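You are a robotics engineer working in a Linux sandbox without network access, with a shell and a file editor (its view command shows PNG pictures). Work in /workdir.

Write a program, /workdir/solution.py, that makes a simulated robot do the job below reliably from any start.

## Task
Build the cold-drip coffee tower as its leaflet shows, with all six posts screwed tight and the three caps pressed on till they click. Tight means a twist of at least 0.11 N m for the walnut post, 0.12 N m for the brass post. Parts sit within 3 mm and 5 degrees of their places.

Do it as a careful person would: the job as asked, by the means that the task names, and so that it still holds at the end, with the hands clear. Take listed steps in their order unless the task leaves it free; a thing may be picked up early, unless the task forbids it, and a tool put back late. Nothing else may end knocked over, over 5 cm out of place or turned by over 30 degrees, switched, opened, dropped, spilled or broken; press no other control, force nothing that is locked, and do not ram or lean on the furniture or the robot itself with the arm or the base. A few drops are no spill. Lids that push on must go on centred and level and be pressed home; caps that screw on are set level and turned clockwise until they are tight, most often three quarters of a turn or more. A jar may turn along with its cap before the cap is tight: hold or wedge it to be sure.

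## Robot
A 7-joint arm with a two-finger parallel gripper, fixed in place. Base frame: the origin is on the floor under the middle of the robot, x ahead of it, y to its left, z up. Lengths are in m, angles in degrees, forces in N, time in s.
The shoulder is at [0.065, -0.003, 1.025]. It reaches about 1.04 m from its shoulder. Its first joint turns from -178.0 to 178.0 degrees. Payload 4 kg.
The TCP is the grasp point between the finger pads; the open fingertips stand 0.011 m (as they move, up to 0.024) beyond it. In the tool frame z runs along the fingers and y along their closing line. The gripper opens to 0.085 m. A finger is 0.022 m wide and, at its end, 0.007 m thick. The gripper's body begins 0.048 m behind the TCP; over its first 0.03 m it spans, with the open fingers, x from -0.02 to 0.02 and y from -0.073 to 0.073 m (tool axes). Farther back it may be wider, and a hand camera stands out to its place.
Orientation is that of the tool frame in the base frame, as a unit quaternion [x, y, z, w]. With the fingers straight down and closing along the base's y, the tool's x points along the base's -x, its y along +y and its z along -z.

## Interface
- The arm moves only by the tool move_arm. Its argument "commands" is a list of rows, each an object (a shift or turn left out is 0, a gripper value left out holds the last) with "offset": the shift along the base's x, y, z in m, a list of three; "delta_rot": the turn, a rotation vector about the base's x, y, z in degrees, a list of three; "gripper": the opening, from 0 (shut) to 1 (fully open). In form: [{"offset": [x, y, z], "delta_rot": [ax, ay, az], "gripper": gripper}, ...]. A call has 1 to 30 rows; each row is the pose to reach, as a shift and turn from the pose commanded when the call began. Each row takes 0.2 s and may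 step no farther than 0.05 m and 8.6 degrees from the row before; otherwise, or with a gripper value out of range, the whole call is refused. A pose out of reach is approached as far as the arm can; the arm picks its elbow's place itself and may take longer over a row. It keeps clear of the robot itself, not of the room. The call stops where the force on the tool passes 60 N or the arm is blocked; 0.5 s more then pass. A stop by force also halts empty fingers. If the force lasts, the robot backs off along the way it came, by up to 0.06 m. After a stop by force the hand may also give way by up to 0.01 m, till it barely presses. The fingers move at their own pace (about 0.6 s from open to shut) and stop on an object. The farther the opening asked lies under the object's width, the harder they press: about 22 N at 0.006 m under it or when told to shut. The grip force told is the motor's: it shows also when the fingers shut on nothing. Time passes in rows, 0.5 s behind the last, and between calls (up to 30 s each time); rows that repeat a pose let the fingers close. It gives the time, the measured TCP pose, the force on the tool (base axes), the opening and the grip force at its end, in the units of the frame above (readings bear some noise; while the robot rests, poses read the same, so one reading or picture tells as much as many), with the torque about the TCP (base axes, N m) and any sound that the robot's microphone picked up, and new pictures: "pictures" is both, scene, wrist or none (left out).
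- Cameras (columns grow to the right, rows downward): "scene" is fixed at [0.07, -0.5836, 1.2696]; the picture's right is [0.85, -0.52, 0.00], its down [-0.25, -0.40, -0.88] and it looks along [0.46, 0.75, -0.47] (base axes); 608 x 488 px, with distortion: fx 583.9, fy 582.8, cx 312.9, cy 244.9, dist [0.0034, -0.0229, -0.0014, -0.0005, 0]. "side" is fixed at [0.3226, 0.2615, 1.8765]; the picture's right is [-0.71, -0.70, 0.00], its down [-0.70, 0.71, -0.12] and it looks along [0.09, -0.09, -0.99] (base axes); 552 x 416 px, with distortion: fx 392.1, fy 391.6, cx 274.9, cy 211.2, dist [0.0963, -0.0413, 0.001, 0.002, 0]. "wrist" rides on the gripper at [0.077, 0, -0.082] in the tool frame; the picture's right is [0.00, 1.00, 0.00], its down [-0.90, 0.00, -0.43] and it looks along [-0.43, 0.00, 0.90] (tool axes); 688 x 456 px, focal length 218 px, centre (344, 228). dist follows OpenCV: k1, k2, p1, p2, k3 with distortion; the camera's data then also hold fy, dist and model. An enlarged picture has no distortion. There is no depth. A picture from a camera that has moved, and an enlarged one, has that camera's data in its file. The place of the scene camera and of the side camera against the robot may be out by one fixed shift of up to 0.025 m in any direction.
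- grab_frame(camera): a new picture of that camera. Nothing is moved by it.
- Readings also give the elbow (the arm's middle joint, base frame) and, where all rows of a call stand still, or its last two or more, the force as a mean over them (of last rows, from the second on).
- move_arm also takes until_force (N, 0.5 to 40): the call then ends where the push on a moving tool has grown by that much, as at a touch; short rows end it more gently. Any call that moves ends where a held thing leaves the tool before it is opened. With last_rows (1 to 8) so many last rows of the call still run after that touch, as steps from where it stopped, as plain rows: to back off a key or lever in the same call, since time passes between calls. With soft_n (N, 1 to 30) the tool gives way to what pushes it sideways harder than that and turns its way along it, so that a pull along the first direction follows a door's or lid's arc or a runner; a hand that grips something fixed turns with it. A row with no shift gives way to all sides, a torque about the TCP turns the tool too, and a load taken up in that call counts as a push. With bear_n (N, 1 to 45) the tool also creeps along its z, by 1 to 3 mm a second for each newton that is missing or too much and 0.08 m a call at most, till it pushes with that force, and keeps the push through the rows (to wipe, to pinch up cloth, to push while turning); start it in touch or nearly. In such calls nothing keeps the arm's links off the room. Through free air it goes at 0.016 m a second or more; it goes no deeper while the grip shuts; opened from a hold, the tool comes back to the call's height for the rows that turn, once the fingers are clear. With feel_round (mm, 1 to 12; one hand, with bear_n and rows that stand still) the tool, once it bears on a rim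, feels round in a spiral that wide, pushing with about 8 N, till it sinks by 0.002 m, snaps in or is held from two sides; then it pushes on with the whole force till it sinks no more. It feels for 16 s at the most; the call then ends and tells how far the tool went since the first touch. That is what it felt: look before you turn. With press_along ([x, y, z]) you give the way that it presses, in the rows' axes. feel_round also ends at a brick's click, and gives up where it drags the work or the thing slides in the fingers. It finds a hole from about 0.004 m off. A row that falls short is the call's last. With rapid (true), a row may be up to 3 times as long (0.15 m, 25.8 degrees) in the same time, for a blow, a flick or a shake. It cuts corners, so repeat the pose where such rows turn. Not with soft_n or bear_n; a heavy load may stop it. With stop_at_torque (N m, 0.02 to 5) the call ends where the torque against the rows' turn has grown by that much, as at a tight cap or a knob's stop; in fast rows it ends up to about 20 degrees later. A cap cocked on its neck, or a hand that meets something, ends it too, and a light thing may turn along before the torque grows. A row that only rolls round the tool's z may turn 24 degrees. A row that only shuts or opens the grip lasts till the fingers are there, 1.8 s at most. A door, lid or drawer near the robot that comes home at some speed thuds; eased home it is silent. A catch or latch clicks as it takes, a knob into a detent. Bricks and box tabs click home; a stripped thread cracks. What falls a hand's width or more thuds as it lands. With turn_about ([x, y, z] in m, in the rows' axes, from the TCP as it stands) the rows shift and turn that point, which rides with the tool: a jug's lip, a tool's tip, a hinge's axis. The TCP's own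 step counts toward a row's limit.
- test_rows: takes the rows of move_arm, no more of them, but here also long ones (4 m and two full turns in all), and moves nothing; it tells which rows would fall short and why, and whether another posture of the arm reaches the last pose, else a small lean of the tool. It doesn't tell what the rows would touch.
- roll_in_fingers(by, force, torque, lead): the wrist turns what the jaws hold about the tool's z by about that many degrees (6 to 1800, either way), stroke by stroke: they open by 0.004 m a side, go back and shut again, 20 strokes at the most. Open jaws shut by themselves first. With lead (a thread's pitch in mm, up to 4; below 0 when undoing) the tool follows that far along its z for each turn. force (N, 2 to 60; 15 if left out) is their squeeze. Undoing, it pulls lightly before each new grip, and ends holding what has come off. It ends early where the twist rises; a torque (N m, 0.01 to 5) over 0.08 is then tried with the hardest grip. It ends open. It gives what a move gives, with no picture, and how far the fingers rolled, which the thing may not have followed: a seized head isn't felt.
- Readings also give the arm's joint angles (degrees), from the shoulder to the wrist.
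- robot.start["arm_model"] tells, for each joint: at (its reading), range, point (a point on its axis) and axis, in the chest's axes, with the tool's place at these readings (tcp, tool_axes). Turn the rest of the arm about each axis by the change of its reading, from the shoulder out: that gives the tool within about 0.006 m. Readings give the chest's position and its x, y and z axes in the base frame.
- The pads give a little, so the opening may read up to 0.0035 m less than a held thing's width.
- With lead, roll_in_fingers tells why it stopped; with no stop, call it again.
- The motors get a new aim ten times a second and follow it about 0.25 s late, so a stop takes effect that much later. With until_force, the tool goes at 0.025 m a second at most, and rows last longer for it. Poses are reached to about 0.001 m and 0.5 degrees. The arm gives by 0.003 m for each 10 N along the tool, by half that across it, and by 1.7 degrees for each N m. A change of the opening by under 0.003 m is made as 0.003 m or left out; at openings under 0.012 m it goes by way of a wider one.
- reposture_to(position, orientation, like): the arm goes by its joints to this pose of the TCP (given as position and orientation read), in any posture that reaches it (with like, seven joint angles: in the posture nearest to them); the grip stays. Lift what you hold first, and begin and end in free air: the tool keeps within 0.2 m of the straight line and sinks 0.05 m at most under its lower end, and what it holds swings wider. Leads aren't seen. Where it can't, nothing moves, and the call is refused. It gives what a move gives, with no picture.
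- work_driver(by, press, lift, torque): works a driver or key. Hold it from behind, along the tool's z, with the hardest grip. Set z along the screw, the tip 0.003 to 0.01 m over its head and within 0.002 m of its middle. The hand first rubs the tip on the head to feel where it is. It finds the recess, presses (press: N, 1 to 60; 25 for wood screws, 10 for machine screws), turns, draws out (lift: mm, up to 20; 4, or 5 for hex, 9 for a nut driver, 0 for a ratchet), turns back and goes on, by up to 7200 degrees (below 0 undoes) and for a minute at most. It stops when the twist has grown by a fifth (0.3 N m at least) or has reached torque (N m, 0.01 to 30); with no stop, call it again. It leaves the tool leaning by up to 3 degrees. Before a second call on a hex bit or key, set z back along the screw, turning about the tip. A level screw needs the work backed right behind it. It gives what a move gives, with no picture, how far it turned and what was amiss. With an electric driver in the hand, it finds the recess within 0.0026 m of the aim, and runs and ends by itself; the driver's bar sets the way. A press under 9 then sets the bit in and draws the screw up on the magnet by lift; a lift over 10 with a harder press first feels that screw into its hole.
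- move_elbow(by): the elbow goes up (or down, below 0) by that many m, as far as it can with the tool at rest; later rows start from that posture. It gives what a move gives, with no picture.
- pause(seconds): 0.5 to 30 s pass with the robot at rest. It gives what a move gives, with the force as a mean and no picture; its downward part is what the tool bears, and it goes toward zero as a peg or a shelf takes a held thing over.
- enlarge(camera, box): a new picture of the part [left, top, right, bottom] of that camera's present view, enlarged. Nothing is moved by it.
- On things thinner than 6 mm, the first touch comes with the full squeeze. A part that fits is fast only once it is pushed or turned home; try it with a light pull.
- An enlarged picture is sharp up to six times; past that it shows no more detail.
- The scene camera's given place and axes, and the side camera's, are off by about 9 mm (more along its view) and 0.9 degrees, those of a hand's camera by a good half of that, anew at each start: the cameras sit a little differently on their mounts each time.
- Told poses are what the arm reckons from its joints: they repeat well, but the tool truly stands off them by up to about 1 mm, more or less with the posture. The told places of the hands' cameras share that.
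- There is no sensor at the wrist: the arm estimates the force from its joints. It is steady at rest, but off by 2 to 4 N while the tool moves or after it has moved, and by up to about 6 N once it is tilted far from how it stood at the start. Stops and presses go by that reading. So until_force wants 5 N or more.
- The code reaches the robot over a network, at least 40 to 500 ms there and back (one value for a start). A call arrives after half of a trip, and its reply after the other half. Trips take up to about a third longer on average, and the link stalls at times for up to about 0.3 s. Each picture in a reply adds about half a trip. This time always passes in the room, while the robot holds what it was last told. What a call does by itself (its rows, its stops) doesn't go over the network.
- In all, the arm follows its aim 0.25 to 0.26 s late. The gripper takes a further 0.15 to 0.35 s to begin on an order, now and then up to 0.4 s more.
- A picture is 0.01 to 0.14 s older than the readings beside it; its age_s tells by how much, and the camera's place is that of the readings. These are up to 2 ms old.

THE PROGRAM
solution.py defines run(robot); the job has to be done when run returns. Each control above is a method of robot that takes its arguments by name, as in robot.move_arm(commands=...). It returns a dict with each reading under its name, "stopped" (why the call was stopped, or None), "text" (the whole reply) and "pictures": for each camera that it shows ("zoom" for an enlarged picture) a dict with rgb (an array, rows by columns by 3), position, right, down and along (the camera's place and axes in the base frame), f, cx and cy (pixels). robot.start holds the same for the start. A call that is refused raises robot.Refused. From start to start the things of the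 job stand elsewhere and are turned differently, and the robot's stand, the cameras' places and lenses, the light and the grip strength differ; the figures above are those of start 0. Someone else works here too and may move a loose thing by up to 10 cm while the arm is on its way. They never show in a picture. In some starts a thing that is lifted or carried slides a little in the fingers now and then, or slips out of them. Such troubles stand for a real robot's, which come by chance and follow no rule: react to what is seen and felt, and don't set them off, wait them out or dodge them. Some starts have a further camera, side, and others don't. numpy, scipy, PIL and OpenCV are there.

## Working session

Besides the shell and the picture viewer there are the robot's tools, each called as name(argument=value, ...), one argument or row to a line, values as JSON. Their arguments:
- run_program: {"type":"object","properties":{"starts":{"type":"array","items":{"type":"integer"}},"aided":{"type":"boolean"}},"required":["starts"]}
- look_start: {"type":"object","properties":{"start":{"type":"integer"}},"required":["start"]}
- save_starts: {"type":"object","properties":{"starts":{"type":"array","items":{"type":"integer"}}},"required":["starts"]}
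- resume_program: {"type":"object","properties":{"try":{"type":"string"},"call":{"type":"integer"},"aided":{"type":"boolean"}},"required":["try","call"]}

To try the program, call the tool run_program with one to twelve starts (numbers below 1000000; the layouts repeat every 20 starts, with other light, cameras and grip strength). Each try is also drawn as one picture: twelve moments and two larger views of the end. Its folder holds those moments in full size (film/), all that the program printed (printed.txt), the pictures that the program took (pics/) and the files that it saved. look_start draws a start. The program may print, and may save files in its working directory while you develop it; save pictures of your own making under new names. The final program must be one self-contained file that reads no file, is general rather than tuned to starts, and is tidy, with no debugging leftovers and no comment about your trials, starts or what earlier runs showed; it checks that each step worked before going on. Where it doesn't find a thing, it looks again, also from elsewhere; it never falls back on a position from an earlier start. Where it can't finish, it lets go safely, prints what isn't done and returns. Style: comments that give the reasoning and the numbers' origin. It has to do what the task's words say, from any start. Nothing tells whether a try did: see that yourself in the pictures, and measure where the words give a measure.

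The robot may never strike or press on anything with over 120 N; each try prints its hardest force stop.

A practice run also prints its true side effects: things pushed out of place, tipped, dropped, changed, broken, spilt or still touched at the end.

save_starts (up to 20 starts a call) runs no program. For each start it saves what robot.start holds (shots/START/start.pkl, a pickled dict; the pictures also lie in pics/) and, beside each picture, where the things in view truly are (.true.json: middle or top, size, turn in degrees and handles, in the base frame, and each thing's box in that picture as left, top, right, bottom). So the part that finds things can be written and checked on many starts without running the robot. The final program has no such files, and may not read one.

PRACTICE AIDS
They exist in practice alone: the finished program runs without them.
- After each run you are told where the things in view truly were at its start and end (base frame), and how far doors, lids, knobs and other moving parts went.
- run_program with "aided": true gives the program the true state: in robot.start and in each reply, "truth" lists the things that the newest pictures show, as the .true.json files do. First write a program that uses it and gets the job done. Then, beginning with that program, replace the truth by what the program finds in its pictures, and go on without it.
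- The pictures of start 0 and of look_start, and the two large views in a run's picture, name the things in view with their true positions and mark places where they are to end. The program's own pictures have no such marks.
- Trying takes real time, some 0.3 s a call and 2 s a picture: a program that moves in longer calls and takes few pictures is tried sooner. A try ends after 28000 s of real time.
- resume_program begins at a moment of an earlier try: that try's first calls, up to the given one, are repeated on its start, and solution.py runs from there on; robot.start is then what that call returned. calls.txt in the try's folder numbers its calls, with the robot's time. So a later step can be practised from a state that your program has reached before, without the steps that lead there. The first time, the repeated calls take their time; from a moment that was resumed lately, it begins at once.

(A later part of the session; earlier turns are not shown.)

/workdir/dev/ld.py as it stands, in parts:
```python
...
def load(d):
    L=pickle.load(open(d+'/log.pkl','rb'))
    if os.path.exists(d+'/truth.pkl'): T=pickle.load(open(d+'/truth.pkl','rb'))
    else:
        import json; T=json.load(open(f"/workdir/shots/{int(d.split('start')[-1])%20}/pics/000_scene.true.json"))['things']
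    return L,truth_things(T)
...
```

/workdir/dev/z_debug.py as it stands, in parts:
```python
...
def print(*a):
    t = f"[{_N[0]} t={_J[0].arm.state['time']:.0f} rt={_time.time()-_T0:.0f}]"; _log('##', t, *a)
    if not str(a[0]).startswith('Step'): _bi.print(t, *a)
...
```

```bash
cd /workdir && sed -n 1,270p src/f_job.py
```

```text
# ---------------------------------------------------------------------------- the job

# The leaflet's steps: the part, what takes it, and in mm the height of its foot over that one's,
# how deep it goes in, and how high it rides before it is screwed or pressed home.
LEAFLET = [(BEAKER, BASE, 22, 4, 0), (LID, BEAKER, 63, 7, 0), *[(WALNUT_POST, BASE, 22, 12, 4)] * 3,
           (SHELF, BASE, 130, 22.5, 0), (CUP, SHELF, -16, 26, 0), (SCREEN, CUP, 5, 65, 0),
           *[(BRASS_POST, BASE, 140, 12.5, 4)] * 3, (SHELF, BASE, 245, 18, 0),
           *[(CAP, BASE, 255, 8, 1.5)] * 3, (JAR, SHELF, -30, 40, 0), (JAR_LID, JAR, 88, 7, 0)]
# The plainest are looked for first, so that they are not taken for others.
SEARCH_ORDER = [SHELF, JAR, BEAKER, LID, CUP, SCREEN, JAR_LID, BRASS_POST, WALNUT_POST, CAP]
# Distance and heading from the shoulder, and lean, of views that together cover the table in
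# reach at least twice.  They take the picture's upper part, which the fingers leave free.
OVERVIEW = [(0.47, 50, 10), (0.6, 55, 15), (0.6, 36, 15), (0.6, 18, 26), (0.6, 8, 15),
            (0.6, -12, 15), (0.47, -25, 10), (0.47, 0, 10), (0.47, 25, 10)]
OVERVIEW_BOX = (156, 10, 532, 259)
SEEN, SURE = 0.22, 0.42     # matches: a true part's is mostly over the second, a false one's under the first
PITCH, TWIST = 1.25, 0.15   # the posts' M8 thread in mm, and N m: a quarter over the task's twist
ATTEMPTS = 6


class Job:
    def __init__(self, robot):
        self.arm, self.camera, self.room = Arm(robot), Camera(), Room()
        self.held = self.origin = self.lost_at = None       # the part in the tool's frame, and where it lay
        self.views, self.first_views, self.rounds = [], [], 0
        self.refuted = []           # things that a closer look did not bear out
        self.done = 0

    # ------------------------------------------------------------------------ moving

    def travel(self, pose, opening=None):
        arm = self.arm
        widest = max(arm.opening, opening or 0)
        arm.raise_elbow()
        arm.glide(self.room.route(arm.aim, pose, widest, self.held, arm.posture(arm.aim)), opening)
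        if self.held and arm.opening < GRIPS[self.held.shape].width - 10 * MM:
            raise Dropped("the fingers are empty")

    def lookout(self, distance=0.47, heading=25, lean=10):
        return Pose.pointing(SHOULDER * FLAT + distance * level(heading) + UP * (self.room.table + 0.45),
                             heading, lean).within_reach()

    # ------------------------------------------------------------------------ looking

    def overview(self):
        """Pictures of the whole table.  They are always taken from the same places, so that what
        has changed since the first ones stands out."""
        self.arm.glide(column(self.arm.aim, self.lookout().tcp[2]))
        self.arm.reposture(self.lookout(*OVERVIEW[0]))
        views = []
        for place in OVERVIEW:
            self.travel(self.lookout(*place))
            views.append(self.arm.picture(OVERVIEW_BOX, self.camera))
        for view, first in zip(views, self.first_views):
            view.before = first
        self.views, self.first_views = views, self.first_views or list(views)

    def look_around(self, centre):
        """Further, slanting pictures, which see behind and under things; each time from other sides."""
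        self.rounds += 1
        outward, points = heading_of(centre - SHOULDER) + wrap(17 * self.rounds, 45), self.room.obstacles()
        for heading in outward + np.array([85, 40, 0, -40, -85]):
            tcp = centre * FLAT - 0.2 * level(heading) + UP * (self.room.table + 0.3)
            pose = Pose.pointing(tcp, heading, 28).within_reach()
            if pose.reachable() and self.room.column_gaps([pose], FULL_OPENING, points).min() > CLEAR:
                self.travel(pose)
                self.views.append(self.arm.picture(OVERVIEW_BOX, self.camera))

    def close_up(self, *things, margin=8 * MM):
        points = np.concatenate([thing.skin() for thing in things])
        shifts = margin * np.r_[np.eye(3), -np.eye(3)]
        return self.arm.close_up(np.concatenate([points + shift for shift in shifts]), self.camera)

    def calibrate(self):
        """Find the camera's place on its mount, and the table's height, from a shelf's sharp circles."""
        self.camera, self.first_views = Camera(), []
        self.overview()
        spots = self.room.spots()
        spots = spots[spots[:, 2] == spots[:, 2].max()]
        colours = np.concatenate([values[inside] for values, inside in
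                                  (view.read(view.smooth, spots[::17]) for view in self.views)])
        red, green, blue = colours.T
        self.camera.gain = WOOD_COLOUR / np.median(colours[(red > 1.2 * blue) & (green < 1.6 * blue)], 0)
        # Till then the views do not agree, so each is searched by itself.
        models = [Thing(SHELF, np.zeros(3))]
        shelves = [shelf for view in self.views
                   for score, shelf in search([view], models, 2, spots, []) if score > SURE]
        if not shelves:
            raise Trouble("no shelf is to be seen")
        shelf, views = min(shelves, key=lambda shelf: norm(shelf.foot - SHOULDER)), []
        shelf.move(0, swing(shelf.axis, UP))        # it lies level, whatever one view made of it
        outward = heading_of(shelf.foot - SHOULDER)
        # Turns of the hand tell the camera's shift, and its travel tells the camera's turn.
        for spin, lean, back, side in ((75, 30, 0.06, 0), (0, 8, 0.03, 0.07),
                                       (-75, 30, 0.06, 0), (0, -12, 0, -0.07)):
            heading = outward + spin
            tcp = shelf.foot + 0.15 * UP - back * level(heading) + side * level(heading + 90)
            self.travel(Pose.pointing(tcp, heading, lean).within_reach())
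            views.append(self.close_up(shelf, margin=15 * MM))
        fit(views, {shelf: freedom(10, 0, 5)}, start=12, calibrate=True)
        fit(views + self.views, {shelf: freedom(3, 0, 3)}, start=1.5, calibrate=True)
        if min(edge_match(some, shelf) for some in (views, self.views)) < 0.55:     # a true fit has 0.7
            raise Trouble("the camera could not be calibrated")
        self.room.table = shelf.foot[2] - TRAY - RAILS

    def rest(self, views, thing):
        """Where a fit comes near a way of lying flat, that is how the thing lies."""
        tilt = min(thing.shape.tilts, key=lambda tilt: abs(tilt - thing.tilt))
        spot = self.room.supports(thing)[0]
        if abs(tilt - thing.tilt) > 4 or abs(spot[2] - thing.bottom) > 3 * MM:
            return False
        thing.move(0, swing(thing.axis, Thing.resting(thing.shape, spot, tilt, heading_of(thing.axis)).axis))
        thing.move(UP * (spot[2] - thing.bottom), np.zeros(3))
        fit(views, {thing: freedom((2, 2, 0), 0, 2)}, self.room.things(), start=2)
        return True

    def find_tower(self):
        """Find the base at first, and later the tower, if it has been moved, by its topmost board."""
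        def placed(shift, yaw):
            trial = Tower([part.shifted() for part in parts])
            trial.move(shift, UP * yaw)
            fit(self.views, {trial: freedom((3, 3, 0), 0, 2)}, room.loose, start=4)
            return edge_match(self.views, trial, room.loose), trial

        room = self.room
        parts = room.tower.parts or [Thing(BASE, UP * room.table)]
        rated = [placed(0, 0) if room.tower.parts else (0, None)]
        if rated[0][0] < SURE:
            top, spots = [part for part in parts if part.shape.trio][-1], room.spots()
            spots = spots[spots[:, 2] == room.table] * FLAT
            for _, board in search(self.views, [top.shifted(-top.foot * FLAT)], 1, spots, []):
                rated += [placed((board.middle - top.middle) * FLAT, yaw) for yaw in range(-60, 60, 6)]
        score, tower = max(rated, key=lambda pair: pair[0])
        if score < SEEN:
            raise Trouble("the base is not to be seen")
        room.tower = tower

    def find(self, shape, least):
        """Look for the missing parts of a shape: upright first, then fallen over, and at last, when
        one has to make do with the `least` match, leaning anyhow."""
        def stages():
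            yield resting_poses(shape, np.zeros(3), [0]), room.spots()
            yield resting_poses(shape, np.zeros(3), shape.tilts[1:]), room.spots()
            if least < SURE and self.views[0].before:
                yield any_poses(shape), room.changes(self.views, shape)

        room, count, found = self.room, self.missing(shape), []
        for models, spots in stages():
            for score, thing in search(self.views, models, count + 1, spots, room.things()):
                doubts = sum(other.shape is shape and norm(other.middle - thing.middle) < shape.size / 4
                             for other in self.refuted)
                found.append((score * 0.7 ** doubts, thing))
            best = distinct(found, count, room.things())
            if sum(score > SURE for score, _ in best) == count:
                break
        room.loose += [thing for score, thing in best if score > least]

    def missing(self, shape):
        known = sum(thing.shape is shape for thing in self.room.things())
        return max(0, sum(step[0] is shape for step in LEAFLET) - known)

    def survey(self):
        """Bring all that is known of the table up to date, from the latest overview."""
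        room = self.room
        room.find_edges(self.first_views)
        room.board = max(room.board, find_board(self.views, room.table), key=len)
        self.find_tower()
        room.loose = [thing for thing in room.loose if settle(self.views, thing, room.things()) > SURE]
        for shape in filter(self.missing, SEARCH_ORDER):
            self.find(shape, SURE)
        if any(map(self.missing, SEARCH_ORDER)):
            self.look_around(room.tower.middle if self.lost_at is None or self.rounds % 2 else self.lost_at)
            for shape in filter(self.missing, SEARCH_ORDER):
                self.find(shape, SEEN)

    def confirm(self, views, thing):
        if match(views, thing, self.room.things()) < SEEN:
            self.room.loose.remove(thing)
            self.refuted.append(thing)
            raise Trouble(f"the {thing.shape.name} is not where it was seen")

    def inspect(self, thing):
        """Tell how a thing lies from two close views, trying all the ways in which it could."""
        def rate(trial):
            # The arm's told pose errs by a mm either way, so each view may shift the trial a little.
            copies = {view: trial.shifted() for view in views}
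            for view, copy in copies.items():
                fit([view], {copy: freedom((1, 1, 0), 0, 2)}, others, start=2.5)
            trial.foot = np.mean([copy.foot for copy in copies.values()], 0)
            discord = max(norm(copy.foot - trial.foot) for copy in copies.values()) / (3 * MM)
            # A cup's closed end has a plainer outline that also matches its open end, so it counts
            # too how many edges a trial explains beyond the quarter that it would hit by chance.
            edges = sum((edge_hits([view], copy, others) - 0.25).sum() for view, copy in copies.items())
            return (np.mean([match([view], copy, others) for view, copy in copies.items()]) * max(1, edges)
                    * np.exp(-discord ** 2) * (trial.bottom > room.table - 4 * MM))

        room, shape, views = self.room, thing.shape, []
        others = [other for other in room.things() if other is not thing]
        for pose in room.viewpoints(thing, self.arm.lens):
            self.travel(pose, GRIPS[shape].opening)
            views.append(self.close_up(thing, margin=12 * MM))
        if views:
            # A cap is too small for the overview to tell even roughly how it lies.
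            flat = [pose for spot in room.supports(thing)[:2] for pose in resting_poses(shape, spot, shape.tilts)
                    if shape is CAP or abs(pose.axis @ thing.axis) > 0.9]
            leaning = [trial.shifted() for trial in [thing, thing] + flat]
            leaning[1].move(0, 180 * thing.axes[:, 0])      # end for end
            for trial in flat:
                fit(views, {trial: freedom((2, 2, 0), 0, 15)}, others, start=2.5)
            for trial in leaning:
                settle(views, trial, others)
            # Lying flat is much the likelier, and a freer fit gains a little by its freedom alone.
            best = max(flat + leaning, key=lambda trial: rate(trial) * (1.25 if trial in flat else 1))
            thing.foot, thing.axes = best.foot, best.axes
            self.rest(views, thing)
        self.confirm(views, thing)

    # ------------------------------------------------------------------------ handling

    def pick(self, thing, held):
        arm, room, grip = self.arm, self.room, GRIPS[thing.shape]
        self.travel(backed(Pose.putting(held, thing), held).within_reach(), grip.opening)
        views = [self.close_up(thing)]
        fit(views, {thing: freedom((3, 3, 0.3), 0.3, 2)}, room.things(), start=4)
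        self.confirm(views, thing)
        pose = Pose.putting(held, thing)
        back = backed(pose, held).within_reach()
        # A fingertip that meets a tray's edge just short of its aim still has enough of the part.
        blocked = (arm.touch([step.within_reach() for step in straight(back, pose, 5 * MM)], 8)
                   and norm(arm.pose.tcp - pose.tcp) > 6 * MM)
        if not blocked:
            arm.grip(grip.width - 12 * MM)
        # The pads give by up to 3.5 mm, and by twice that where only their tips bear.
        if blocked or not -9.5 * MM < arm.opening - grip.width < 2.5 * MM:
            room.misses.append(pose)
            arm.grip(grip.opening)
            arm.glide([back])
            raise Trouble(f"the fingers did not get hold of the {thing.shape.name}")
        way = [arm.aim] + [pose.shifted(shift) for shift in room.way_out(thing)]
        room.loose.remove(thing)
        self.held, self.origin = arm.pose.holding(thing), thing
        self.held.foot[1] = held.foot[1]            # the closing fingers centre it
        arm.glide([step for start, end in zip(way, way[1:]) for step in straight(start, end, 5 * MM)])

    def sight_tower(self, views, seat, part):
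        """Measure where the tower, and with it the seat, stands in a picture that also shows the part."""
        room, tower = self.room, self.room.tower
        fit(views, {tower: freedom((2, 2, 0.3), 0, 1)}, [part] + room.loose, start=3)
        if edge_match(views, tower, [part] + room.loose) < SEEN:
            raise Trouble("the tower is not where it was seen")
        if seat.on.shape is not BASE:               # it has some play in its own seat
            fit(views, {seat.on: freedom((0.5, 0.5, 0))}, [part] + room.things(), start=1)

    def sight(self, seat):
        """Measure in one picture how the part sits in the fingers and where its seat is, so that
        the camera's errors cancel.  The part may have slid down by as much as the pads allow."""
        pose, others = self.arm.pose, self.room.things()
        part, rated = pose.carrying(self.held), []
        views = [self.close_up(part, seat.goal, seat.goal.shifted(-0.02 * UP), margin=12 * MM)]
        axes = turn(UP * heading_of(pose.axes[:, 1]))       # along the closing line, across it, up
        for slide, window in [(0, 1.2)] + [(slide * MM, 3.5) for slide in range(0, 25, 3)]:
            trial = part.shifted(-UP * slide)
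            give = freedom((1, window / 3.5, 1.5 if slide else 0.4), (1, 0.7), 1, axes)
            fit(views, {trial: give}, others, start=window)
            # A squashed part looks smaller, as if it had gone off along the line of sight.  But a
            # slide goes straight down, and no slide is likelier than any.
            doubt = ((trial.middle - part.middle) @ axes[:, 1] / (6 * MM)) ** 2 + 0.1 * bool(slide)
            rated.append((edge_match(views, trial, others) - doubt, trial))
        part = max(rated, key=lambda pair: pair[0])[1]
```

```bash
cd /workdir && sed -n 270,520p src/f_job.py
```

```text
        part = max(rated, key=lambda pair: pair[0])[1]
        self.held = pose.holding(part)
        if not seat.on_table:
            self.sight_tower(views, seat, part)

    def lower(self, seat, roll):
        """Carry the held part over its seat and let it down till it rests there."""
        arm = self.arm

        def over(height):
            return Pose.putting(self.held, seat.goal.rolled(roll).shifted(UP * height))

        def shortfall():
            return arm.pose.carrying(self.held).middle[2] - seat.goal.middle[2] - seat.rest

        # A part that has missed stands on the rim, its whole entry too high.
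        allowed = np.clip(0.55 * (seat.entry - seat.rest), 2.3 * MM, 5 * MM)
        self.travel(over(seat.entry + HOVER).within_reach())
        for attempt in range(3):
            self.sight(seat)
            arm.glide([over(seat.entry + 5 * MM).within_reach()] * 2)
            self.sight(seat)
            # The press of 10 N seats the lids; short rows keep it from overshooting.
            way = straight(over(seat.entry + 5 * MM), over(seat.rest - 25 * MM), 2 * MM)
            touched = arm.touch([pose.within_reach() for pose in way], 10)
            if seat.on_table:
                return
            if touched and attempt and shortfall() > allowed:
                arm.follow([arm.aim] * 2, bear_n=10, feel_round=3, press_along=[0, 0, -1])
            if touched and shortfall() < allowed:
                return
            arm.glide(column(arm.aim, over(seat.entry + HOVER).tcp[2]))
        raise Trouble(f"the {seat.shape.name} does not go into its place")

    def release(self):
        arm, held = self.arm, self.held
        part = arm.pose.carrying(held)
        self.room.loose.append(part)
        self.held = None
        arm.grip(GRIPS[part.shape].opening)
        arm.glide([pose.within_reach() for pose in straight(arm.aim, backed(arm.aim, held), 0.02)])
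        return part

    def transfer(self, thing, plan):
        roll, held, seat, final_roll = plan
        thing.axes = thing.rolled(roll).axes
        self.pick(thing, held)
        try:
            self.lower(seat, final_roll)
        except Dropped:
            self.room.loose.append(seat.goal)       # it may have dropped in; the survey will tell
            raise
        return self.release()

    def table_seats(self, shape, tilt):
        """Seats on bare spots.  A part laid across the arm's line can be stood up from there."""
        spots = self.room.bare_spots(self.views, shape.size / 2 if tilt % 180 else shape.radius + 8 * MM)
        return [Seat(shape, Thing.resting(shape, spot, tilt, heading_of(spot - SHOULDER) + side))
                for spot in spots for side in ((110, -110) if tilt else (0,))]

    def set_aside(self):
        """Put down what the fingers hold, as nearly upright as the grip allows, or else where it lay."""
        shape, points = self.held.shape, self.room.obstacles()
        seats = ((seat, *self.room.placing(self.held, seat, points))
                 for tilt in shape.tilts for seat in self.table_seats(shape, tilt))
        self.lower(*next(((seat, roll) for seat, cost, roll in seats if cost < np.inf),
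                         (Seat(shape, self.origin, entry=12 * MM), 0)))
        self.release()

    def shift_aside(self, thing):
        """Stand a loose thing on the bare table, or lay it there so that it can be stood up next.
        The result is the thing in its new place, or None if the hand cannot get at it."""
        for tilt in (0, min(thing.shape.tilts, key=lambda tilt: abs(tilt - 90))):
            plan = self.room.plan(thing, self.table_seats(thing.shape, tilt))
            if plan:
                return self.transfer(thing, plan)
        return None

    def make_way(self):
        """Close behind the finished tower the hand could not get at a part, so it is moved early."""
        middle = self.room.tower.middle
        for thing in list(self.room.loose):
            away = (thing.middle - middle) * FLAT
            if norm(away) < 0.135 and away @ unit((middle - SHOULDER) * FLAT) > 0.09:
                self.inspect(thing)
                self.shift_aside(thing)

    def bring(self, seat, closely):
        """Bring a part to its seat, after turning it or clearing its neighbour away if need be."""
        room, shape = self.room, seat.shape
        parts = [thing for thing in room.loose if thing.shape is shape]
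        if not parts:
            raise Trouble(f"no {shape.name} is to be seen")
        # One that has fallen comes first, before the tower grows round it; then the nearest, which
        # is the least hemmed in.  One that has resisted comes last.
        thing = min(parts, key=lambda part: norm(part.middle - SHOULDER)
                    - 1.5 * (part.tilt > 20 or part.bottom > room.table + 0.02)
                    + sum(norm(miss.tcp - part.middle) < shape.size for miss in room.misses))
        for _ in range(5):
            if closely or 180 in shape.tilts or not self.rest(self.views, thing) or thing.tilt > 1:
                self.inspect(thing)
            plan = thing.tilt < 20 and room.plan(thing, [seat])
            if plan:
                return self.transfer(thing, plan)
            moved, closely = self.shift_aside(thing), True
            near = [other for other in room.loose if 0 < norm(other.middle - thing.middle) < 0.2]
            if moved:
                thing = moved
            elif not any(map(self.shift_aside, sorted(near, key=lambda other: -other.shape.height))):
                break
        raise Trouble(f"the hand cannot get at the {shape.name}")

    def accept(self, part, seat):
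        """Check by sight that a part sits in its seat; from then on it belongs to the tower."""
        room, others = self.room, [other for other in self.room.things() if other is not part]
        views = [self.close_up(part, seat.goal.shifted(-0.02 * UP))]
        self.sight_tower(views, seat, part)
        goal = seat.goal
        trials = [part.shifted(), goal.shifted(UP * seat.rest)]     # as it was let go, and as it should be
        for trial in trials:
            fit(views, {trial: freedom((0.8, 0.8, 1.2), 1, 2)}, others, start=2.5)
        best = max(trials, key=lambda trial: match(views, trial, others))
        part.foot, part.axes = best.foot, best.axes
        if match(views, part, room.things()) < SEEN or not seat.holds(part):
            raise Trouble(f"the {part.shape.name} does not sit in its place")
        part.foot, part.axes = goal.foot, goal.axes
        room.loose.remove(part)
        room.tower.parts.append(part)
        if not seat.rest:                           # all but posts and caps have some play
            fit(views, {part: freedom((0.8, 0.8, 0), 0, 1)}, room.things(), start=1.5)

    def screw(self, post):
        arm, grip = self.arm, GRIPS[post.shape]
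        pose = Pose.pointing(post.foot + UP * (grip.low + 4 * MM + fingertip(grip.width)),
                             heading_of(post.foot - SHOULDER))
        back = backed(pose, pose.holding(post)).within_reach()
        self.travel(back, grip.opening)
        if arm.touch([step.within_reach() for step in straight(back, pose, 5 * MM)], 8):
            raise Trouble("something is in the way over the post")
        for _ in range(5):              # the thread takes three turns, and a call makes two and a half
            stopped = arm.call("roll_in_fingers", by=1800, lead=PITCH, torque=TWIST)
            if stopped and "strokes slip" not in stopped:
                break
        arm.grip(grip.opening)
        arm.glide(column(arm.aim, back.tcp[2]))
        if not stopped or "torque asked" not in stopped:
            raise Trouble(f"the {post.shape.name} did not come tight: {stopped}")

    def press(self, cap):
        """Press a cap home with the shut fingertips; it clicks at about 18 N."""
        arm, top = self.arm, cap.foot + UP * CAP.height
        above = Pose.pointing(top + UP * (HOVER + fingertip(0)), heading_of(top - SHOULDER)).within_reach()
        pose = Pose(top - fingertip(0) * above.way, above.axes)
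        self.travel(pose.shifted(8 * MM * UP), 0)
        for force in (24, 34):                      # the arm gives by nearly 1 mm for each newton
            pressed = arm.touch(straight(arm.aim, pose.shifted(-force * MM * UP), 1.2 * MM), force)
            arm.glide([pose.shifted(8 * MM * UP)])
            if arm.snaps >= sum(part.shape is CAP for part in self.room.tower.parts):
                return
        # No push fit withstands more than 30 N, so after that a cap is home even if it went unheard.
        if not pressed:
            raise Trouble("the cap did not click")

    # ------------------------------------------------------------------------ the whole

    def seat(self, number):
        """The seat of the leaflet's step.  The far stud comes first, so nothing is carried over a post."""
        shape, taker, height, entry, rest = LEAFLET[number]
        on = [part for part in self.room.tower.parts[:number + 1] if part.shape is taker][-1]
        offset = UP * height * MM
        if rest:
            taken = [part.foot for part in self.room.tower.parts[:number + 1] if part.shape is shape]
            free = [stud for stud in offset + POST_CIRCLE * level(np.arange(3) * 120)
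                    if all(norm(on.world(stud) - foot) > 0.03 for foot in taken)]
            offset = max(free, key=lambda stud: norm(on.world(stud) - SHOULDER))
        return Seat(shape, on, offset, entry * MM, rest * MM)

    def step(self, number, closely):
        room, seat = self.room, self.seat(number)
        if seat.shape is LID:
            self.make_way()
        seated = [thing for thing in room.loose if seat.holds(thing)]
        if seated:
            self.inspect(seated[0])
        part = seated[0] if seated else self.bring(seat, closely)
        self.accept(part, seat)
        if seat.shape is CAP:
            self.press(part)
        elif seat.rest:
            self.screw(part)

    def recover(self):
        """Empty the hand and look at everything afresh, the part of the unfinished step too."""
        parts = self.room.tower.parts
        self.room.loose += parts[self.done + 1:]
        del parts[self.done + 1:]
        if self.held:
            self.set_aside()
        self.overview()
        self.survey()

    def note(self, trouble):
        print(f"  {trouble}")
        if isinstance(trouble, Dropped):
            self.held, self.lost_at = None, self.arm.pose.tcp

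    def persist(self, action, afresh):
        """Try an action, which is told whether it has failed before, till it works."""
        for attempt in range(ATTEMPTS):
            try:
                if attempt:
                    afresh()
                return action(attempt > 0)
            except Trouble as trouble:
                self.note(trouble)
        raise Trouble(f"{ATTEMPTS} attempts have failed")

    def build(self):
        self.persist(lambda _: (self.calibrate(), self.survey()), lambda: None)
        for number, (shape, *_) in enumerate(LEAFLET):
            self.persist(functools.partial(self.step, number), self.recover)
            self.done += 1
            print(f"Step {self.done} of {len(LEAFLET)} is done: {shape.name}.")

    def finish(self):
        """Leave the hand empty and well clear."""
        def let_down():
            self.arm.touch(straight(self.arm.aim, self.arm.aim.shifted(-0.5 * UP), 5 * MM), 8)
            self.release()

        for action in (lambda: self.held and self.set_aside(), lambda: self.held and let_down(),
                       lambda: self.arm.glide(column(self.arm.aim, self.lookout().tcp[2])),
                       lambda: self.travel(self.lookout())):
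            try:
                action()
            except Trouble as trouble:
                self.note(trouble)


def run(robot):
    job = Job(robot)
    try:
        job.build()
        print("The tower is built.")
    except Trouble as trouble:
        print(f"Giving up, as {trouble}.  Not done:", ", ".join(step[0].name for step in LEAFLET[job.done:]))
    job.finish()
```

```bash
cd /workdir && cat src/e_plan.py
```

```text
# ---------------------------------------------------------------------------- planning

TABLE = 0.75                # nominal; the true height is measured
TRAY, RAILS = 8 * MM, 8 * MM    # the trays' thickness, and the shelves' supports on them
CLEAR, SLIDE = 16 * MM, 10 * MM     # kept on the way all round, and further under a part, which may slide
STOREY = 25 * MM            # the steps in which a way climbs
GRID = 4 * MM               # the spacing of the spots that are searched
HOVER = 25 * MM             # the clearance at which a way ends
PAD_HALF_WIDTH, PAD_LENGTH = 11 * MM, 38 * MM


class Grip:
    """How a part is held, in mm: its width there, the stretch of its axis where the pads can bear,
    how far over its foot they must stay to build it in, and how far off its axis they close."""

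    def __init__(self, width, band, low, offset=0):
        self.width, self.band, self.low = width * MM, np.arange(*band) * MM, low * MM
        self.opening = self.width + 14 * MM
        self.offset = offset * MM * level(60)           # midway between two of a shelf's holes


# Tall parts are held high enough for the hand to pass over the studs of the posts around them.
# A shelf is wider than the hand opens, so one finger goes into its big hole.
GRIPS = {BEAKER: Grip(58, (0, 70), 38), LID: Grip(58, (7, 17), 8),
         WALNUT_POST: Grip(23.4, (0, 108), 78), SHELF: Grip(53.2, (0, 10), -5, 50.2),
         CUP: Grip(49.8, (29, 70), 44), SCREEN: Grip(11.8, (4, 82), 68),
         BRASS_POST: Grip(17.3, (0, 105), 76), CAP: Grip(18.7, (0, 14), 3),
         JAR: Grip(55.8, (44, 95), 66), JAR_LID: Grip(16, (18, 31), 19)}


class Seat:
    """A place for a part, at an offset from the thing that takes it.  The part goes in by `entry`,
    but stops `rest` short of home till it is screwed or pressed."""

    def __init__(self, shape, on, offset=(0, 0, 0), entry=0.0, rest=0.0):
        self.shape, self.on, self.offset, self.entry, self.rest = shape, on, np.array(offset), entry, rest
        self.on_table = on.shape is shape

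    @property
    def goal(self):
        return Thing(self.shape, self.on.world(self.offset), self.on.axes)

    def holds(self, thing):
        """Whether the thing sits here, by the task's measure of 3 mm and 5 degrees."""
        miss = thing.middle - self.goal.middle
        miss[2] -= np.clip(miss[2], 0, self.rest)
        return thing.shape is self.shape and norm(miss) < 3 * MM and thing.tilt < 5


def rolls(thing):
    """The turns about its own axis that leave a thing as it is and the fingers closing about level."""
    if thing.shape.trio:
        return [0, 120, 240]
    if 30 < thing.tilt < 150:
        return [heading_of(thing.axes[2]) + roll for roll in (0, 180, 20, 200, -20, 160)]
    return range(0, 360, 15)


def hold(shape, heading, lean, height, depth, floors):
    """A part in the tool's frame, and how many mm of it the pads bear on.

    The pads cross the axis at `height`, `depth` from their tips, unless they must back away from
    one of the floors; these are given as (upward direction, level) in the part's frame."""
    grip, tip = GRIPS[shape], fingertip(GRIPS[shape].width)
    pose = Pose.pointing(grip.offset + UP * height, heading, lean)
    pose = pose.shifted((depth - tip) * pose.way)
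    for up, floor in floors * 2:
        x, y, z = up @ pose.axes
        lowest = up @ pose.tcp + z * tip - abs(x) * PAD_HALF_WIDTH - abs(y) * grip.opening / 2
        pose = pose.shifted(pose.axes @ [x, 0, z] / (x * x + z * z) * max(0, floor - lowest))
    x, _, z = pose.local(grip.offset + grip.band[:, None] * UP).T
    bearing = (np.abs(x) < PAD_HALF_WIDTH) & (z < tip) & (z > tip - PAD_LENGTH)
    return pose.holding(Thing(shape, np.zeros(3))), bearing.sum()


def backed(pose, held):
    """The pose drawn back along the fingers till their tips are clear of the part."""
    depth = fingertip(GRIPS[held.shape].opening) - held.skin()[:, 2].min()
    return pose.shifted(-pose.way * max(depth + HOVER, 0.045))


def lean_cost(pose):
    """A leaning hand feels forces less truly and needs more room; 20 degrees count as 1."""
    return (angle_between(pose.way, -UP) / 20) ** 2


class Room:
    """What is known of the table and the things on it, and the ways among them."""

    def __init__(self):
        self.table, self.board, self.loose, self.tower = TABLE, np.zeros((0, 3)), [], Tower()
        self.edges = (0.3, -0.4, 0.8)       # of the table; till they are measured, of what is in view
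        self.misses = []            # the poses of grasps that failed

    def things(self):
        return self.loose + self.tower.parts

    def obstacles(self, but=None):
        return np.concatenate([self.board] + [thing.skin() for thing in self.things() if thing is not but])

    def spots(self):
        """Where a part may rest: within reach on the table, a tray or its rails, or on the tower."""
        grid = np.stack(np.meshgrid(np.arange(0.3, 0.95, GRID), np.arange(-0.4, 0.8, GRID), 0), -1)
        grid = grid[(norm(grid - SHOULDER * FLAT) < 0.92) & (self.inset(grid) > -0.02)]
        layers = [grid + UP * (self.table + height) for height in (0, TRAY, TRAY + RAILS)]
        for part in self.tower.parts:
            if part.shape in (BASE, SHELF):
                over = norm(grid - part.foot * FLAT) < part.shape.radius
                layers.append(grid[over] + UP * (part.foot[2] + part.shape.profile[-2, 1]))
        return np.concatenate(layers)

    def supports(self, thing):
        """The spots under a thing's middle, those nearest to its lowest point first."""
        spots = self.spots()
        heights = {self.table, *spots[norm((spots - thing.middle) * FLAT) < 4 * MM, 2]}
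        return [thing.middle * FLAT + UP * z for z in sorted(heights, key=lambda z: abs(z - thing.bottom))]

    def changes(self, views, shape):
        """Where the middle of a fallen part may be: near something that could bear it, and such
        that most views show something new and of its paints there."""
        grid = self.spots()
        grid = grid[grid[:, 2] == self.table]
        bearers, reach, places = KDTree(self.obstacles()), shape.size / 2, []
        paints = set(shape.paints) - {None}
        maps = [view.change_map() * np.max([view.paint_map(paint) for paint in paints], 0) for view in views]
        if shape.trio:      # a shelf's middle is a hole
            maps = [cv2.dilate(image.astype("f4"), np.ones((51, 51))) for image in maps]
        for height in np.arange(min(shape.radius, shape.height / 2), 0.36, 6 * MM):
            layer, votes, seen = grid + UP * height, 0, 0
            for view, image in zip(views, maps):
                values, inside = view.read(image, layer)
                votes, seen = votes + (values > 0.25) * inside, seen + inside
            layer = layer[(votes >= 2) & (votes >= 0.55 * seen)]
            gaps = bearers.query(layer, distance_upper_bound=reach)[0]
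            places.append(layer[(gaps > 3 * MM) & ((gaps < reach) | (height < min(reach, 0.04) + TRAY))])
        places = np.concatenate(places)
        # What is new may be the tower itself, in front of the place.
        votes = sum((view.read(image, places)[0] > 0.25) & view.sees(places, self.things())
                    for view, image in zip(views, maps))
        return places[votes >= 3]

    def gap(self, pose, opening, points, held=None):
        """How near the arm, and what it holds, come to the points or the trays."""
        gap = min(Hand(pose, opening).gaps(points, self.table + TRAY))
        if held:
            thing = pose.carrying(held)
            near = points[norm(points - thing.middle) < thing.shape.size / 2 + CLEAR + SLIDE]
            gap = min(gap, thing.distance(np.r_[near, near + SLIDE * UP]).min(initial=1),
                      thing.bottom - SLIDE - self.table - TRAY)
        return gap

    def climb(self, track, opening, held, points):
        """A way along the track that rises and sinks once, just as far as it must, or None.  An empty
        hand keeps to one height."""
        lowest = min(track[0].tcp[2], track[-1].tcp[2])

        @functools.cache
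        def at(index, storey):
            return track[index].shifted(UP * (lowest + storey * STOREY - track[index].tcp[2])).within_reach()

        @functools.cache
        def clear(index, storey):
            pose = at(index, storey)
            return (self.gap(pose, opening, points, held) > CLEAR
                    and (pose.reachable() or pose.tcp[2] > track[index].tcp[2] - MM))

        storeys = np.zeros(len(track), int)
        ends = storeys[[0, -1]] = [np.ceil((track[i].tcp[2] - lowest) / STOREY - 0.1) for i in (0, -1)]
        while True:
            if lowest + storeys.max() * STOREY >= self.table + 0.6:     # nearly twice the tower's height
                return None
            storeys = np.minimum(np.maximum.accumulate(storeys), np.maximum.accumulate(storeys[::-1])[::-1])
            storeys[:] = storeys if held else storeys.max()
            legs = np.maximum(storeys[1:], storeys[:-1])
            arrive, leave = np.r_[storeys[0], legs], np.r_[legs, storeys[-1]]
            blocked = [i for i, top in enumerate(np.maximum(arrive, leave))
                       if not all(clear(i, storey) for storey in range(storeys[i], top + 1))]
            if not blocked:
                break
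            storeys[blocked] += 1
        arrive[0], leave[-1] = ends
        way = []
        for i, (first, last) in enumerate(zip(arrive, leave)):
            stair = [at(i, round(storey)) for storey in np.linspace(first, last, abs(last - first) + 1)]
            if len(stair) > 2 or i in (0, len(track) - 1):      # the arm lags a row, so it waits at corners
                stair = stair[:1] * bool(i) + stair + stair[-1:]
            way += stair
        return way[:-1] + track[-1:]

    def route(self, start, end, opening, held, posture):
        """A clear way.  A part is carried low, round things rather than over them, as anyone
        carries what could slip."""
        points, line, ways = self.obstacles(), [start] + sweep(posture, end.posture()), []
        bulge = np.sin(np.linspace(0, np.pi, len(line)))[:, None] * np.cross((end.tcp - start.tcp) * FLAT, UP)
        for share in (0, 0.15, -0.15, 0.3, -0.3) if held else (0,):
            track = [pose.shifted(share * shift) for pose, shift in zip(line, bulge)]
            if all(pose.within_reach().reachable() for pose in track[1:-1]) or not share:
                ways.append(self.climb(track, opening, held, points))
        if not any(ways):
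            raise Trouble("there is no clear way for the arm")
        return min(filter(None, ways), key=lambda way: held and sum(
            norm(b.tcp - a.tcp) * self.peril(b.carrying(held)) for a, b in zip(way, way[1:])))

    def peril(self, part):
        """How bad it would be to lose a part here: the higher the worse, and worst within the 15 cm
        from the table's edge that it might bounce or roll."""
        return 0.05 + part.bottom - self.table + 3 * np.clip(0.15 - self.inset(part.middle), 0, 0.2)

    def column_gaps(self, poses, opening, points):
        """The least gaps of the fingers and of the rest at the poses, and on upwards from the last."""
        top = points[:, 2].max(where=norm((points - poses[-1].tcp) * FLAT) < 0.2, initial=0) + HOVER
        least = np.ones(2)
        for pose in poses + column(poses[-1], top)[1:]:
            least = np.minimum(least, Hand(pose, opening).gaps(points, self.table + TRAY))
            if least.min() < MM:
                break
        return least

    def way_out(self, thing):
        """The shifts that bring a loose thing to where it can go straight up.  One that has fallen
        against the tower must first come out from under its shelves."""
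        away = (thing.middle - self.tower.middle) * FLAT
        ways, points = [[15 * MM * UP]], self.obstacles(but=thing)
        if norm(away) > SHELF.radius + thing.shape.size / 2:
            return ways[0]
        for rise, side, length in itertools.product((6, 30), (0, 25, -25, 50, -50), range(20, 141, 20)):
            out = level(heading_of(away) + side)
            ways.append([(rise * UP + step * out) * MM for step in range(0, length + 1, 10)])
        points = points[norm((points - thing.middle) * FLAT) < 0.14 + thing.shape.size / 2]
        tree, usual = KDTree(points), min(thing.distance(points).min(), 4 * MM)

        @functools.cache
        def squeeze(*shift):
            near = points[tree.query_ball_point(thing.middle + shift, thing.shape.size / 2 + 4 * MM)]
            return usual - thing.shifted(shift).distance(near).min(initial=usual)

        def cost(way):          # a millimetre too near to something weighs as much as 5 cm of detour
            shifts = way + [way[-1] + UP * up for up in np.arange(0, 0.3, 0.012)]
            return max(squeeze(*shift) for shift in shifts) / MM + norm(way[-1]) / 0.05

        return min(ways, key=cost)

    def station_cost(self, pose, held, shifts, points):
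        """What speaks against gripping or letting go at a pose.  The empty hand comes and goes
        along its fingers, the part by the shifts."""
        back, full = backed(pose, held), [pose.shifted(shift) for shift in shifts]
        if not (lean_cost(pose) < 10 and pose.reachable() and full[-1].reachable()
                and back.within_reach().reachable()):
            return np.inf
        empty = [pose] + [step.within_reach() for step in straight(pose, back, 0.025)]
        opening = GRIPS[held.shape].opening
        fingers, rest = self.column_gaps(empty, opening, np.r_[points, pose.carrying(held).skin()])
        if min(fingers, rest) > MM:
            fingers, rest = np.minimum((fingers, rest), self.column_gaps(full, opening, points))
        if fingers < 1.5 * MM or rest < 4 * MM:         # the fingers' place is known best
            return np.inf
        swivel, _, roll = pose.posture()[3:]            # each term is 1 where it begins to be awkward
        return (lean_cost(pose) + (swivel / 90) ** 2 + (roll / 120) ** 2
                + (4 * MM / fingers) ** 2 + (10 * MM / rest) ** 2)

    def placing(self, held, seat, points):
        """The cost and the roll of the best way to put a held part into a seat."""
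        goal, shifts = seat.goal, [UP * (seat.entry + 5 * MM)]
        return min((self.station_cost(Pose.putting(held, goal.rolled(roll)), held, shifts, points), roll)
                   for roll in rolls(goal))

    def picks(self, thing, seat):
        """The ways to take a thing so that it can stand as the seat has it, the plainest first:
        each is a cost so far, the thing's roll and the thing in the tool's frame."""
        shape, grip, goal = thing.shape, GRIPS[thing.shape], seat.goal
        floor = thing.bottom + 2 * MM           # for the fingertips; they may dip between the rails
        if shape is SHELF and thing.bottom > self.table + TRAY + RAILS / 2:
            floor -= RAILS
        middle, length = grip.band.mean(), np.ptp(grip.band)
        places, goal_floor = [(grip.low, 12 * MM)], grip.low
        if seat.on_table:
            # Held by its middle, a part that is turned over does not swing in the fingers.  Where it
            # is hemmed in, a grip nearer to an end or to the fingertips has to do.
            heights = middle + length * np.array([0, 0.2, -0.2, 0.38, -0.38] if length > 0.03 else [0])
            places = list(itertools.product(heights, (12 * MM, 7 * MM, 3 * MM)))
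            goal_floor = goal.bottom - goal.foot[2] + MM
        ways = {}
        for lean, heading in itertools.product(range(-156, 157, 6), (-30, 150) if shape.trio else (0,)):
            # At both ends the fingers must point downwards, within 63 degrees.
            way = Pose.pointing(np.zeros(3), heading, lean).way
            goal_ups = [up for roll in rolls(goal)[:2] if (up := goal.rolled(roll).axes[2]) @ way < -0.45]
            for roll in rolls(thing) if goal_ups else []:
                up = thing.rolled(roll).axes[2]
                floors = [(up, floor - thing.foot[2]), (goal_ups[0], goal_floor)]
                for height, depth in places if up @ way < -0.45 else []:
                    held, bearing = hold(shape, heading, lean, height, depth, floors)
                    if bearing >= 4:
                        shaky = ((height - middle) / 0.02) ** 2 + 0.012 / depth if seat.on_table else 0
                        key = (lean, heading, roll, *np.round(held.foot / 0.002))
                        ways.setdefault(key, (15 / bearing + shaky, roll, held))
        return sorted(ways.values(),
                      key=lambda way: way[0] + lean_cost(Pose.putting(way[2], thing.rolled(way[1]))))

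    def plan(self, thing, seats):
        """How to bring a thing to the first of the seats that can be served, or None.

        The result is the thing's roll, the thing in the tool's frame, the seat and the roll there."""
        others = self.obstacles(but=thing)
        picks, way_out = self.picks(thing, seats[0]) if seats else [], self.way_out(thing)

        @functools.cache
        def picking(index):
            _, roll, held = picks[index]
            pose, width = Pose.putting(held, thing.rolled(roll)), GRIPS[thing.shape].width
            fingers, rest = Hand(pose, width + 3 * MM).gaps(thing.skin(), 0)
            # Closed, the hand must not bear on the wrong place or on another thing.
            if fingers < 0.3 * MM or rest < 2 * MM or min(Hand(pose, width).gaps(others, 0)) < 1.5 * MM:
                return np.inf
            missed = sum(norm(miss.tcp - pose.tcp) < 0.03 and abs(miss.axes[:, 1] @ pose.axes[:, 1]) > 0.8
                         and angle_between(miss.way, pose.way) < 25 for miss in self.misses)
            return self.station_cost(pose, held, way_out, others) + 20 * missed

        for seat in seats:
            least, best, placings = np.inf, None, {}
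            for index, (cost, roll, held) in enumerate(picks):
                if cost + lean_cost(Pose.putting(held, thing.rolled(roll))) > least:
                    break
                if cost + picking(index) < least:
                    key = tuple(np.round(np.r_[held.foot / MM, held.axes.ravel() * 50]))
                    if key not in placings:
                        placings[key] = self.placing(held, seat, others)
                    total = cost + picking(index) + placings[key][0]
                    if total < least:
                        least, best = total, (roll, held, seat, placings[key][1])
            if best:
                return best
        return None

    def viewpoints(self, thing, lens):
        """Poses from which the camera sees a thing closely: two, from sides well apart, if it can."""
        points, others = self.obstacles(), [other for other in self.things() if other is not thing]
        outward, single = heading_of(thing.middle - SHOULDER), []
        for rise in np.arange(0.05, 0.4, 0.06) + thing.shape.size / 2:
            options = []
            for spin in (60, -60, 30, -30, 90, -90, 0, 130, -130):
                pose = Pose.pointing(thing.middle + UP * rise, outward + spin).within_reach()
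                eye = pose.tcp + pose.axes @ lens
                if (pose.reachable() and self.column_gaps([pose], FULL_OPENING, points).min() > 10 * MM
                        and not any(other.hides(thing.middle[None], eye)[0] for other in others)):
                    options.append((pose, eye))
            for (one, eye1), (two, eye2) in itertools.combinations(options, 2):
                if norm(eye1 - eye2) > 0.1:
                    return [one, two]
            single = single or [pose for pose, _ in options[:1]]
        return single

    def mosaic(self, views, height, image):
        """A grid of spots at a height over the table, and the mean of what the views show there;
        0 where fewer than two of them show the spot."""
        grid = np.stack(np.meshgrid(np.arange(0.2, 1.1, GRID), np.arange(-0.5, 0.9, GRID), 0), -1)[:, :, 0]
        grid = grid + UP * (self.table + height)
        values, inside = map(np.array, zip(*(view.read(image(view), grid) for view in views)))
        seen = inside.sum(0)
        return grid, (values * inside).sum(0, float) * (seen > 1) / (seen + 0.01)

    def find_edges(self, views):
        """The table's near and side edges: its wood runs on for 25 cm or more, a stray patch does not."""
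        grid, wood = self.mosaic(views, 0, lambda view: view.paint_map("wood"))
        columns, rows = ((wood > 0.4).sum(axis) * GRID > 0.25 for axis in (0, 1))
        if not (columns.any() and rows.any()):
            raise Trouble("the table is not to be seen")
        self.edges = grid[0, columns, 0].min(), grid[rows, 0, 1].min(), grid[rows, 0, 1].max()

    def inset(self, points):
        """How far within the table's edges the points are."""
        (near, right, left), x, y = self.edges, points[..., 0], points[..., 1]
        return np.min([x - near, y - right, left - y], 0)

    def bare_spots(self, views, radius):
        """Spots of bare table or tray with so much room round them, the handiest first: far from
        things and from the table's edges, and 0.55 m from the shoulder, where the arm is nimblest."""
        grid, grey = self.mosaic(views, TRAY, lambda view: view.paint_map("grey"))
        wood = self.mosaic(views, 0, lambda view: view.paint_map("wood"))[1]
        # A pin, a rail or a rim on a tray shows as an edge at the same spot in most views.
        edges = self.mosaic(views, TRAY, lambda view: view.edge_map().max(-1))[1]
        tray = (grey > 0.25) & (grey > wood)
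        room = GRID * np.maximum(ndimage.distance_transform_edt(~tray & (edges > 0)),
                                 ndimage.distance_transform_edt(tray & (edges < 0.45)))
        spots = grid - TRAY * UP * ~tray[..., None]
        room, spots = room[::3, ::3].ravel(), spots[::3, ::3].reshape(-1, 3)
        free = KDTree(self.obstacles()[:, :2]).query(spots[:, :2])[0]
        options, chosen = [], []
        for spot, bare, gap, inset in zip(spots, room - radius, free - radius, self.inset(spots) - radius):
            if min(bare, inset) > 8 * MM and gap > 0.025:
                options.append((0.06 / gap + 0.02 / bare + 0.08 / (inset + 0.02)
                                + abs(norm((spot - SHOULDER) * FLAT) - 0.55) / 0.1, *spot))
        for _, *spot in sorted(options):
            if all(norm(other - spot) > 0.05 for other in chosen):
                chosen.append(np.array(spot))
        return chosen[:8]
```

```bash
cd /workdir && ls; ls runs | tail -30; python - <<'E'
import json,glob
f=sorted(glob.glob('shots/*/pics/*wrist*.true.json'))[:1] or sorted(glob.glob('shots/*/*true.json'))[:1]
print(f)
for g in sorted(glob.glob('shots/*/pics/*.true.json'))[:3]:
    d=json.load(open(g))
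    for t in (d if isinstance(d,list) else d.get('things',[])):
        print({k:t[k] for k in t if k in('name','size','middle')})
    print()
E
cat dev/vw.py
```

```text
__pycache__
dev
pics
runs
shots
solution.py
src
start0
008_start39
009_start0
010_start40
010_start41
010_start48
010_start50
011_start60
011_start63
011_start66
011_start72
012_start64
012_start67
012_start69
012_start71
013_start70
013_start73
013_start75
013_start79
014_start88
014_start92
014_start95
014_start99
015_start101
015_start102
015_start106
015_start108
015_start111
015_start112
015_start115
015_start116
['shots/0/pics/000_wrist.true.json']
{'name': 'tower base', 'size': [0.17, 0.17, 0.034]}
{'name': 'ring shelf', 'size': [0.154, 0.154, 0.01]}
{'name': 'ring shelf', 'size': [0.154, 0.154, 0.01]}
{'name': 'blue-banded beaker', 'size': [0.058, 0.058, 0.07]}
{'name': 'beaker lid', 'size': [0.058, 0.058, 0.017]}
{'name': 'steel filter cup', 'size': [0.062, 0.062, 0.07]}
{'name': 'drip screen', 'size': [0.042, 0.042, 0.083]}
{'name': 'amber water jar', 'size': [0.062, 0.062, 0.095]}
{'name': 'jar lid', 'size': [0.058, 0.058, 0.032]}
{'name': 'walnut post', 'size': [0.024, 0.024, 0.13]}
{'name': 'brass post', 'size': [0.018, 0.018, 0.123]}
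{'name': 'post cap', 'size': [0.019, 0.019, 0.02]}
{'name': 'walnut post', 'size': [0.024, 0.024, 0.13]}
{'name': 'brass post', 'size': [0.018, 0.018, 0.123]}
{'name': 'post cap', 'size': [0.019, 0.019, 0.02]}
{'name': 'walnut post', 'size': [0.024, 0.024, 0.13]}

{'name': 'tower base', 'size': [0.17, 0.17, 0.034]}
{'name': 'ring shelf', 'size': [0.154, 0.154, 0.01]}
{'name': 'ring shelf', 'size': [0.154, 0.154, 0.01]}
{'name': 'blue-banded beaker', 'size': [0.058, 0.058, 0.07]}
{'name': 'beaker lid', 'size': [0.058, 0.058, 0.017]}
{'name': 'steel filter cup', 'size': [0.062, 0.062, 0.07]}
{'name': 'drip screen', 'size': [0.042, 0.042, 0.083]}
{'name': 'amber water jar', 'size': [0.062, 0.062, 0.095]}
{'name': 'jar lid', 'size': [0.058, 0.058, 0.032]}
{'name': 'walnut post', 'size': [0.024, 0.024, 0.13]}
{'name': 'brass post', 'size': [0.018, 0.018, 0.123]}
{'name': 'post cap', 'size': [0.019, 0.019, 0.02]}
{'name': 'walnut post', 'size': [0.024, 0.024, 0.13]}
{'name': 'brass post', 'size': [0.018, 0.018, 0.123]}
{'name': 'post cap', 'size': [0.019, 0.019, 0.02]}
{'name': 'walnut post', 'size': [0.024, 0.024, 0.13]}

{'name': 'tower base', 'size': [0.17, 0.17, 0.034]}
{'name': 'ring shelf', 'size': [0.154, 0.154, 0.01]}
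{'name': 'ring shelf', 'size': [0.154, 0.154, 0.01]}
{'name': 'blue-banded beaker', 'size': [0.058, 0.058, 0.07]}
{'name': 'beaker lid', 'size': [0.058, 0.058, 0.017]}
{'name': 'steel filter cup', 'size': [0.062, 0.062, 0.07]}
{'name': 'drip screen', 'size': [0.042, 0.042, 0.083]}
{'name': 'amber water jar', 'size': [0.062, 0.062, 0.095]}
{'name': 'jar lid', 'size': [0.058, 0.058, 0.032]}
{'name': 'walnut post', 'size': [0.024, 0.024, 0.13]}
{'name': 'brass post', 'size': [0.018, 0.018, 0.123]}
{'name': 'post cap', 'size': [0.019, 0.019, 0.02]}
{'name': 'walnut post', 'size': [0.024, 0.024, 0.13]}
{'name': 'brass post', 'size': [0.018, 0.018, 0.123]}
{'name': 'post cap', 'size': [0.019, 0.019, 0.02]}
{'name': 'walnut post', 'size': [0.024, 0.024, 0.13]}

from ld import *
def views(d):
    V=pickle.load(open(d+'/views.pkl','rb')); files=sorted(glob.glob(d+'/pics/*_zoom.png')); out={}
    for v,f in zip(V,files):
        v['pic']['rgb']=cv2.imread(f)[...,::-1].copy(); cam=Camera(); cam.shift,cam.twist,cam.gain=V[-1]['before']['cam']
        w=View(v['pic'],cam,Hand(Pose(v['tcp'],v['axes']),v['w'])); w.meta=v; w.tag=v['tag']; w.pose=Pose(v['tcp'],v['axes']); out[v['n']]=w
    return out
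def state(w,k='after'):
    s=w.meta[k]; mk=lambda t:Thing(SH[t[0]],t[1],t[2]); tw=Tower(); tw.parts=[mk(t) for t in s['tower']]
    return [mk(t) for t in s['loose']],tw,(w.pose.carrying(mk(s['held'])) if s['held'] else None)
def overlay(w,k='after'):
    L,tw,h=state(w,k); return draw(w,L+tw.parts+([h] if h else []))
if __name__=='__main__':
    ims=[]; C={}
    for a in sys.argv[1:]:
        if '_' in a: d='/workdir/runs/'+a; V=views(d)
        else: ims.append(lab(overlay(V[int(a)]),f'{d[-3:]} {a} {V[int(a)].tag}'))
    sheet(ims,cols=min(3,len(ims)) if len(ims)!=4 else 2,w=688 if len(ims)<7 else 600)
def job_at(d,n,V=None):
    """The job's state as it was before picture n, with the latest overview."""
    V=V or views(d); ks=[k for k in V if V[k].tag=='overview']; last=[k for k in ks if k<n][-9:]
    VS=[V[k] for k in last]
    if last[0]!=ks[0]:
        for v,k in zip(VS,ks[:9]): v.before=V[k]
    VS+=[V[k] for k in V if V[k].tag=='look_around' and last[-1]<k<n]
    w=V[min([k for k in V if k>=n] or [max(V)])]; L,tw,h=state(w,'before')
    job=Job.__new__(Job); job.views=VS; job.refuted=[]; room=job.room=Room(); s=w.meta['before']; room.table=s['table']; room.board=s['board']; room.loose=L; room.tower=tw
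    room.find_edges([V[k] for k in ks[:9]]); job.held=h and w.pose.holding(h); job.V=V
    return job
```

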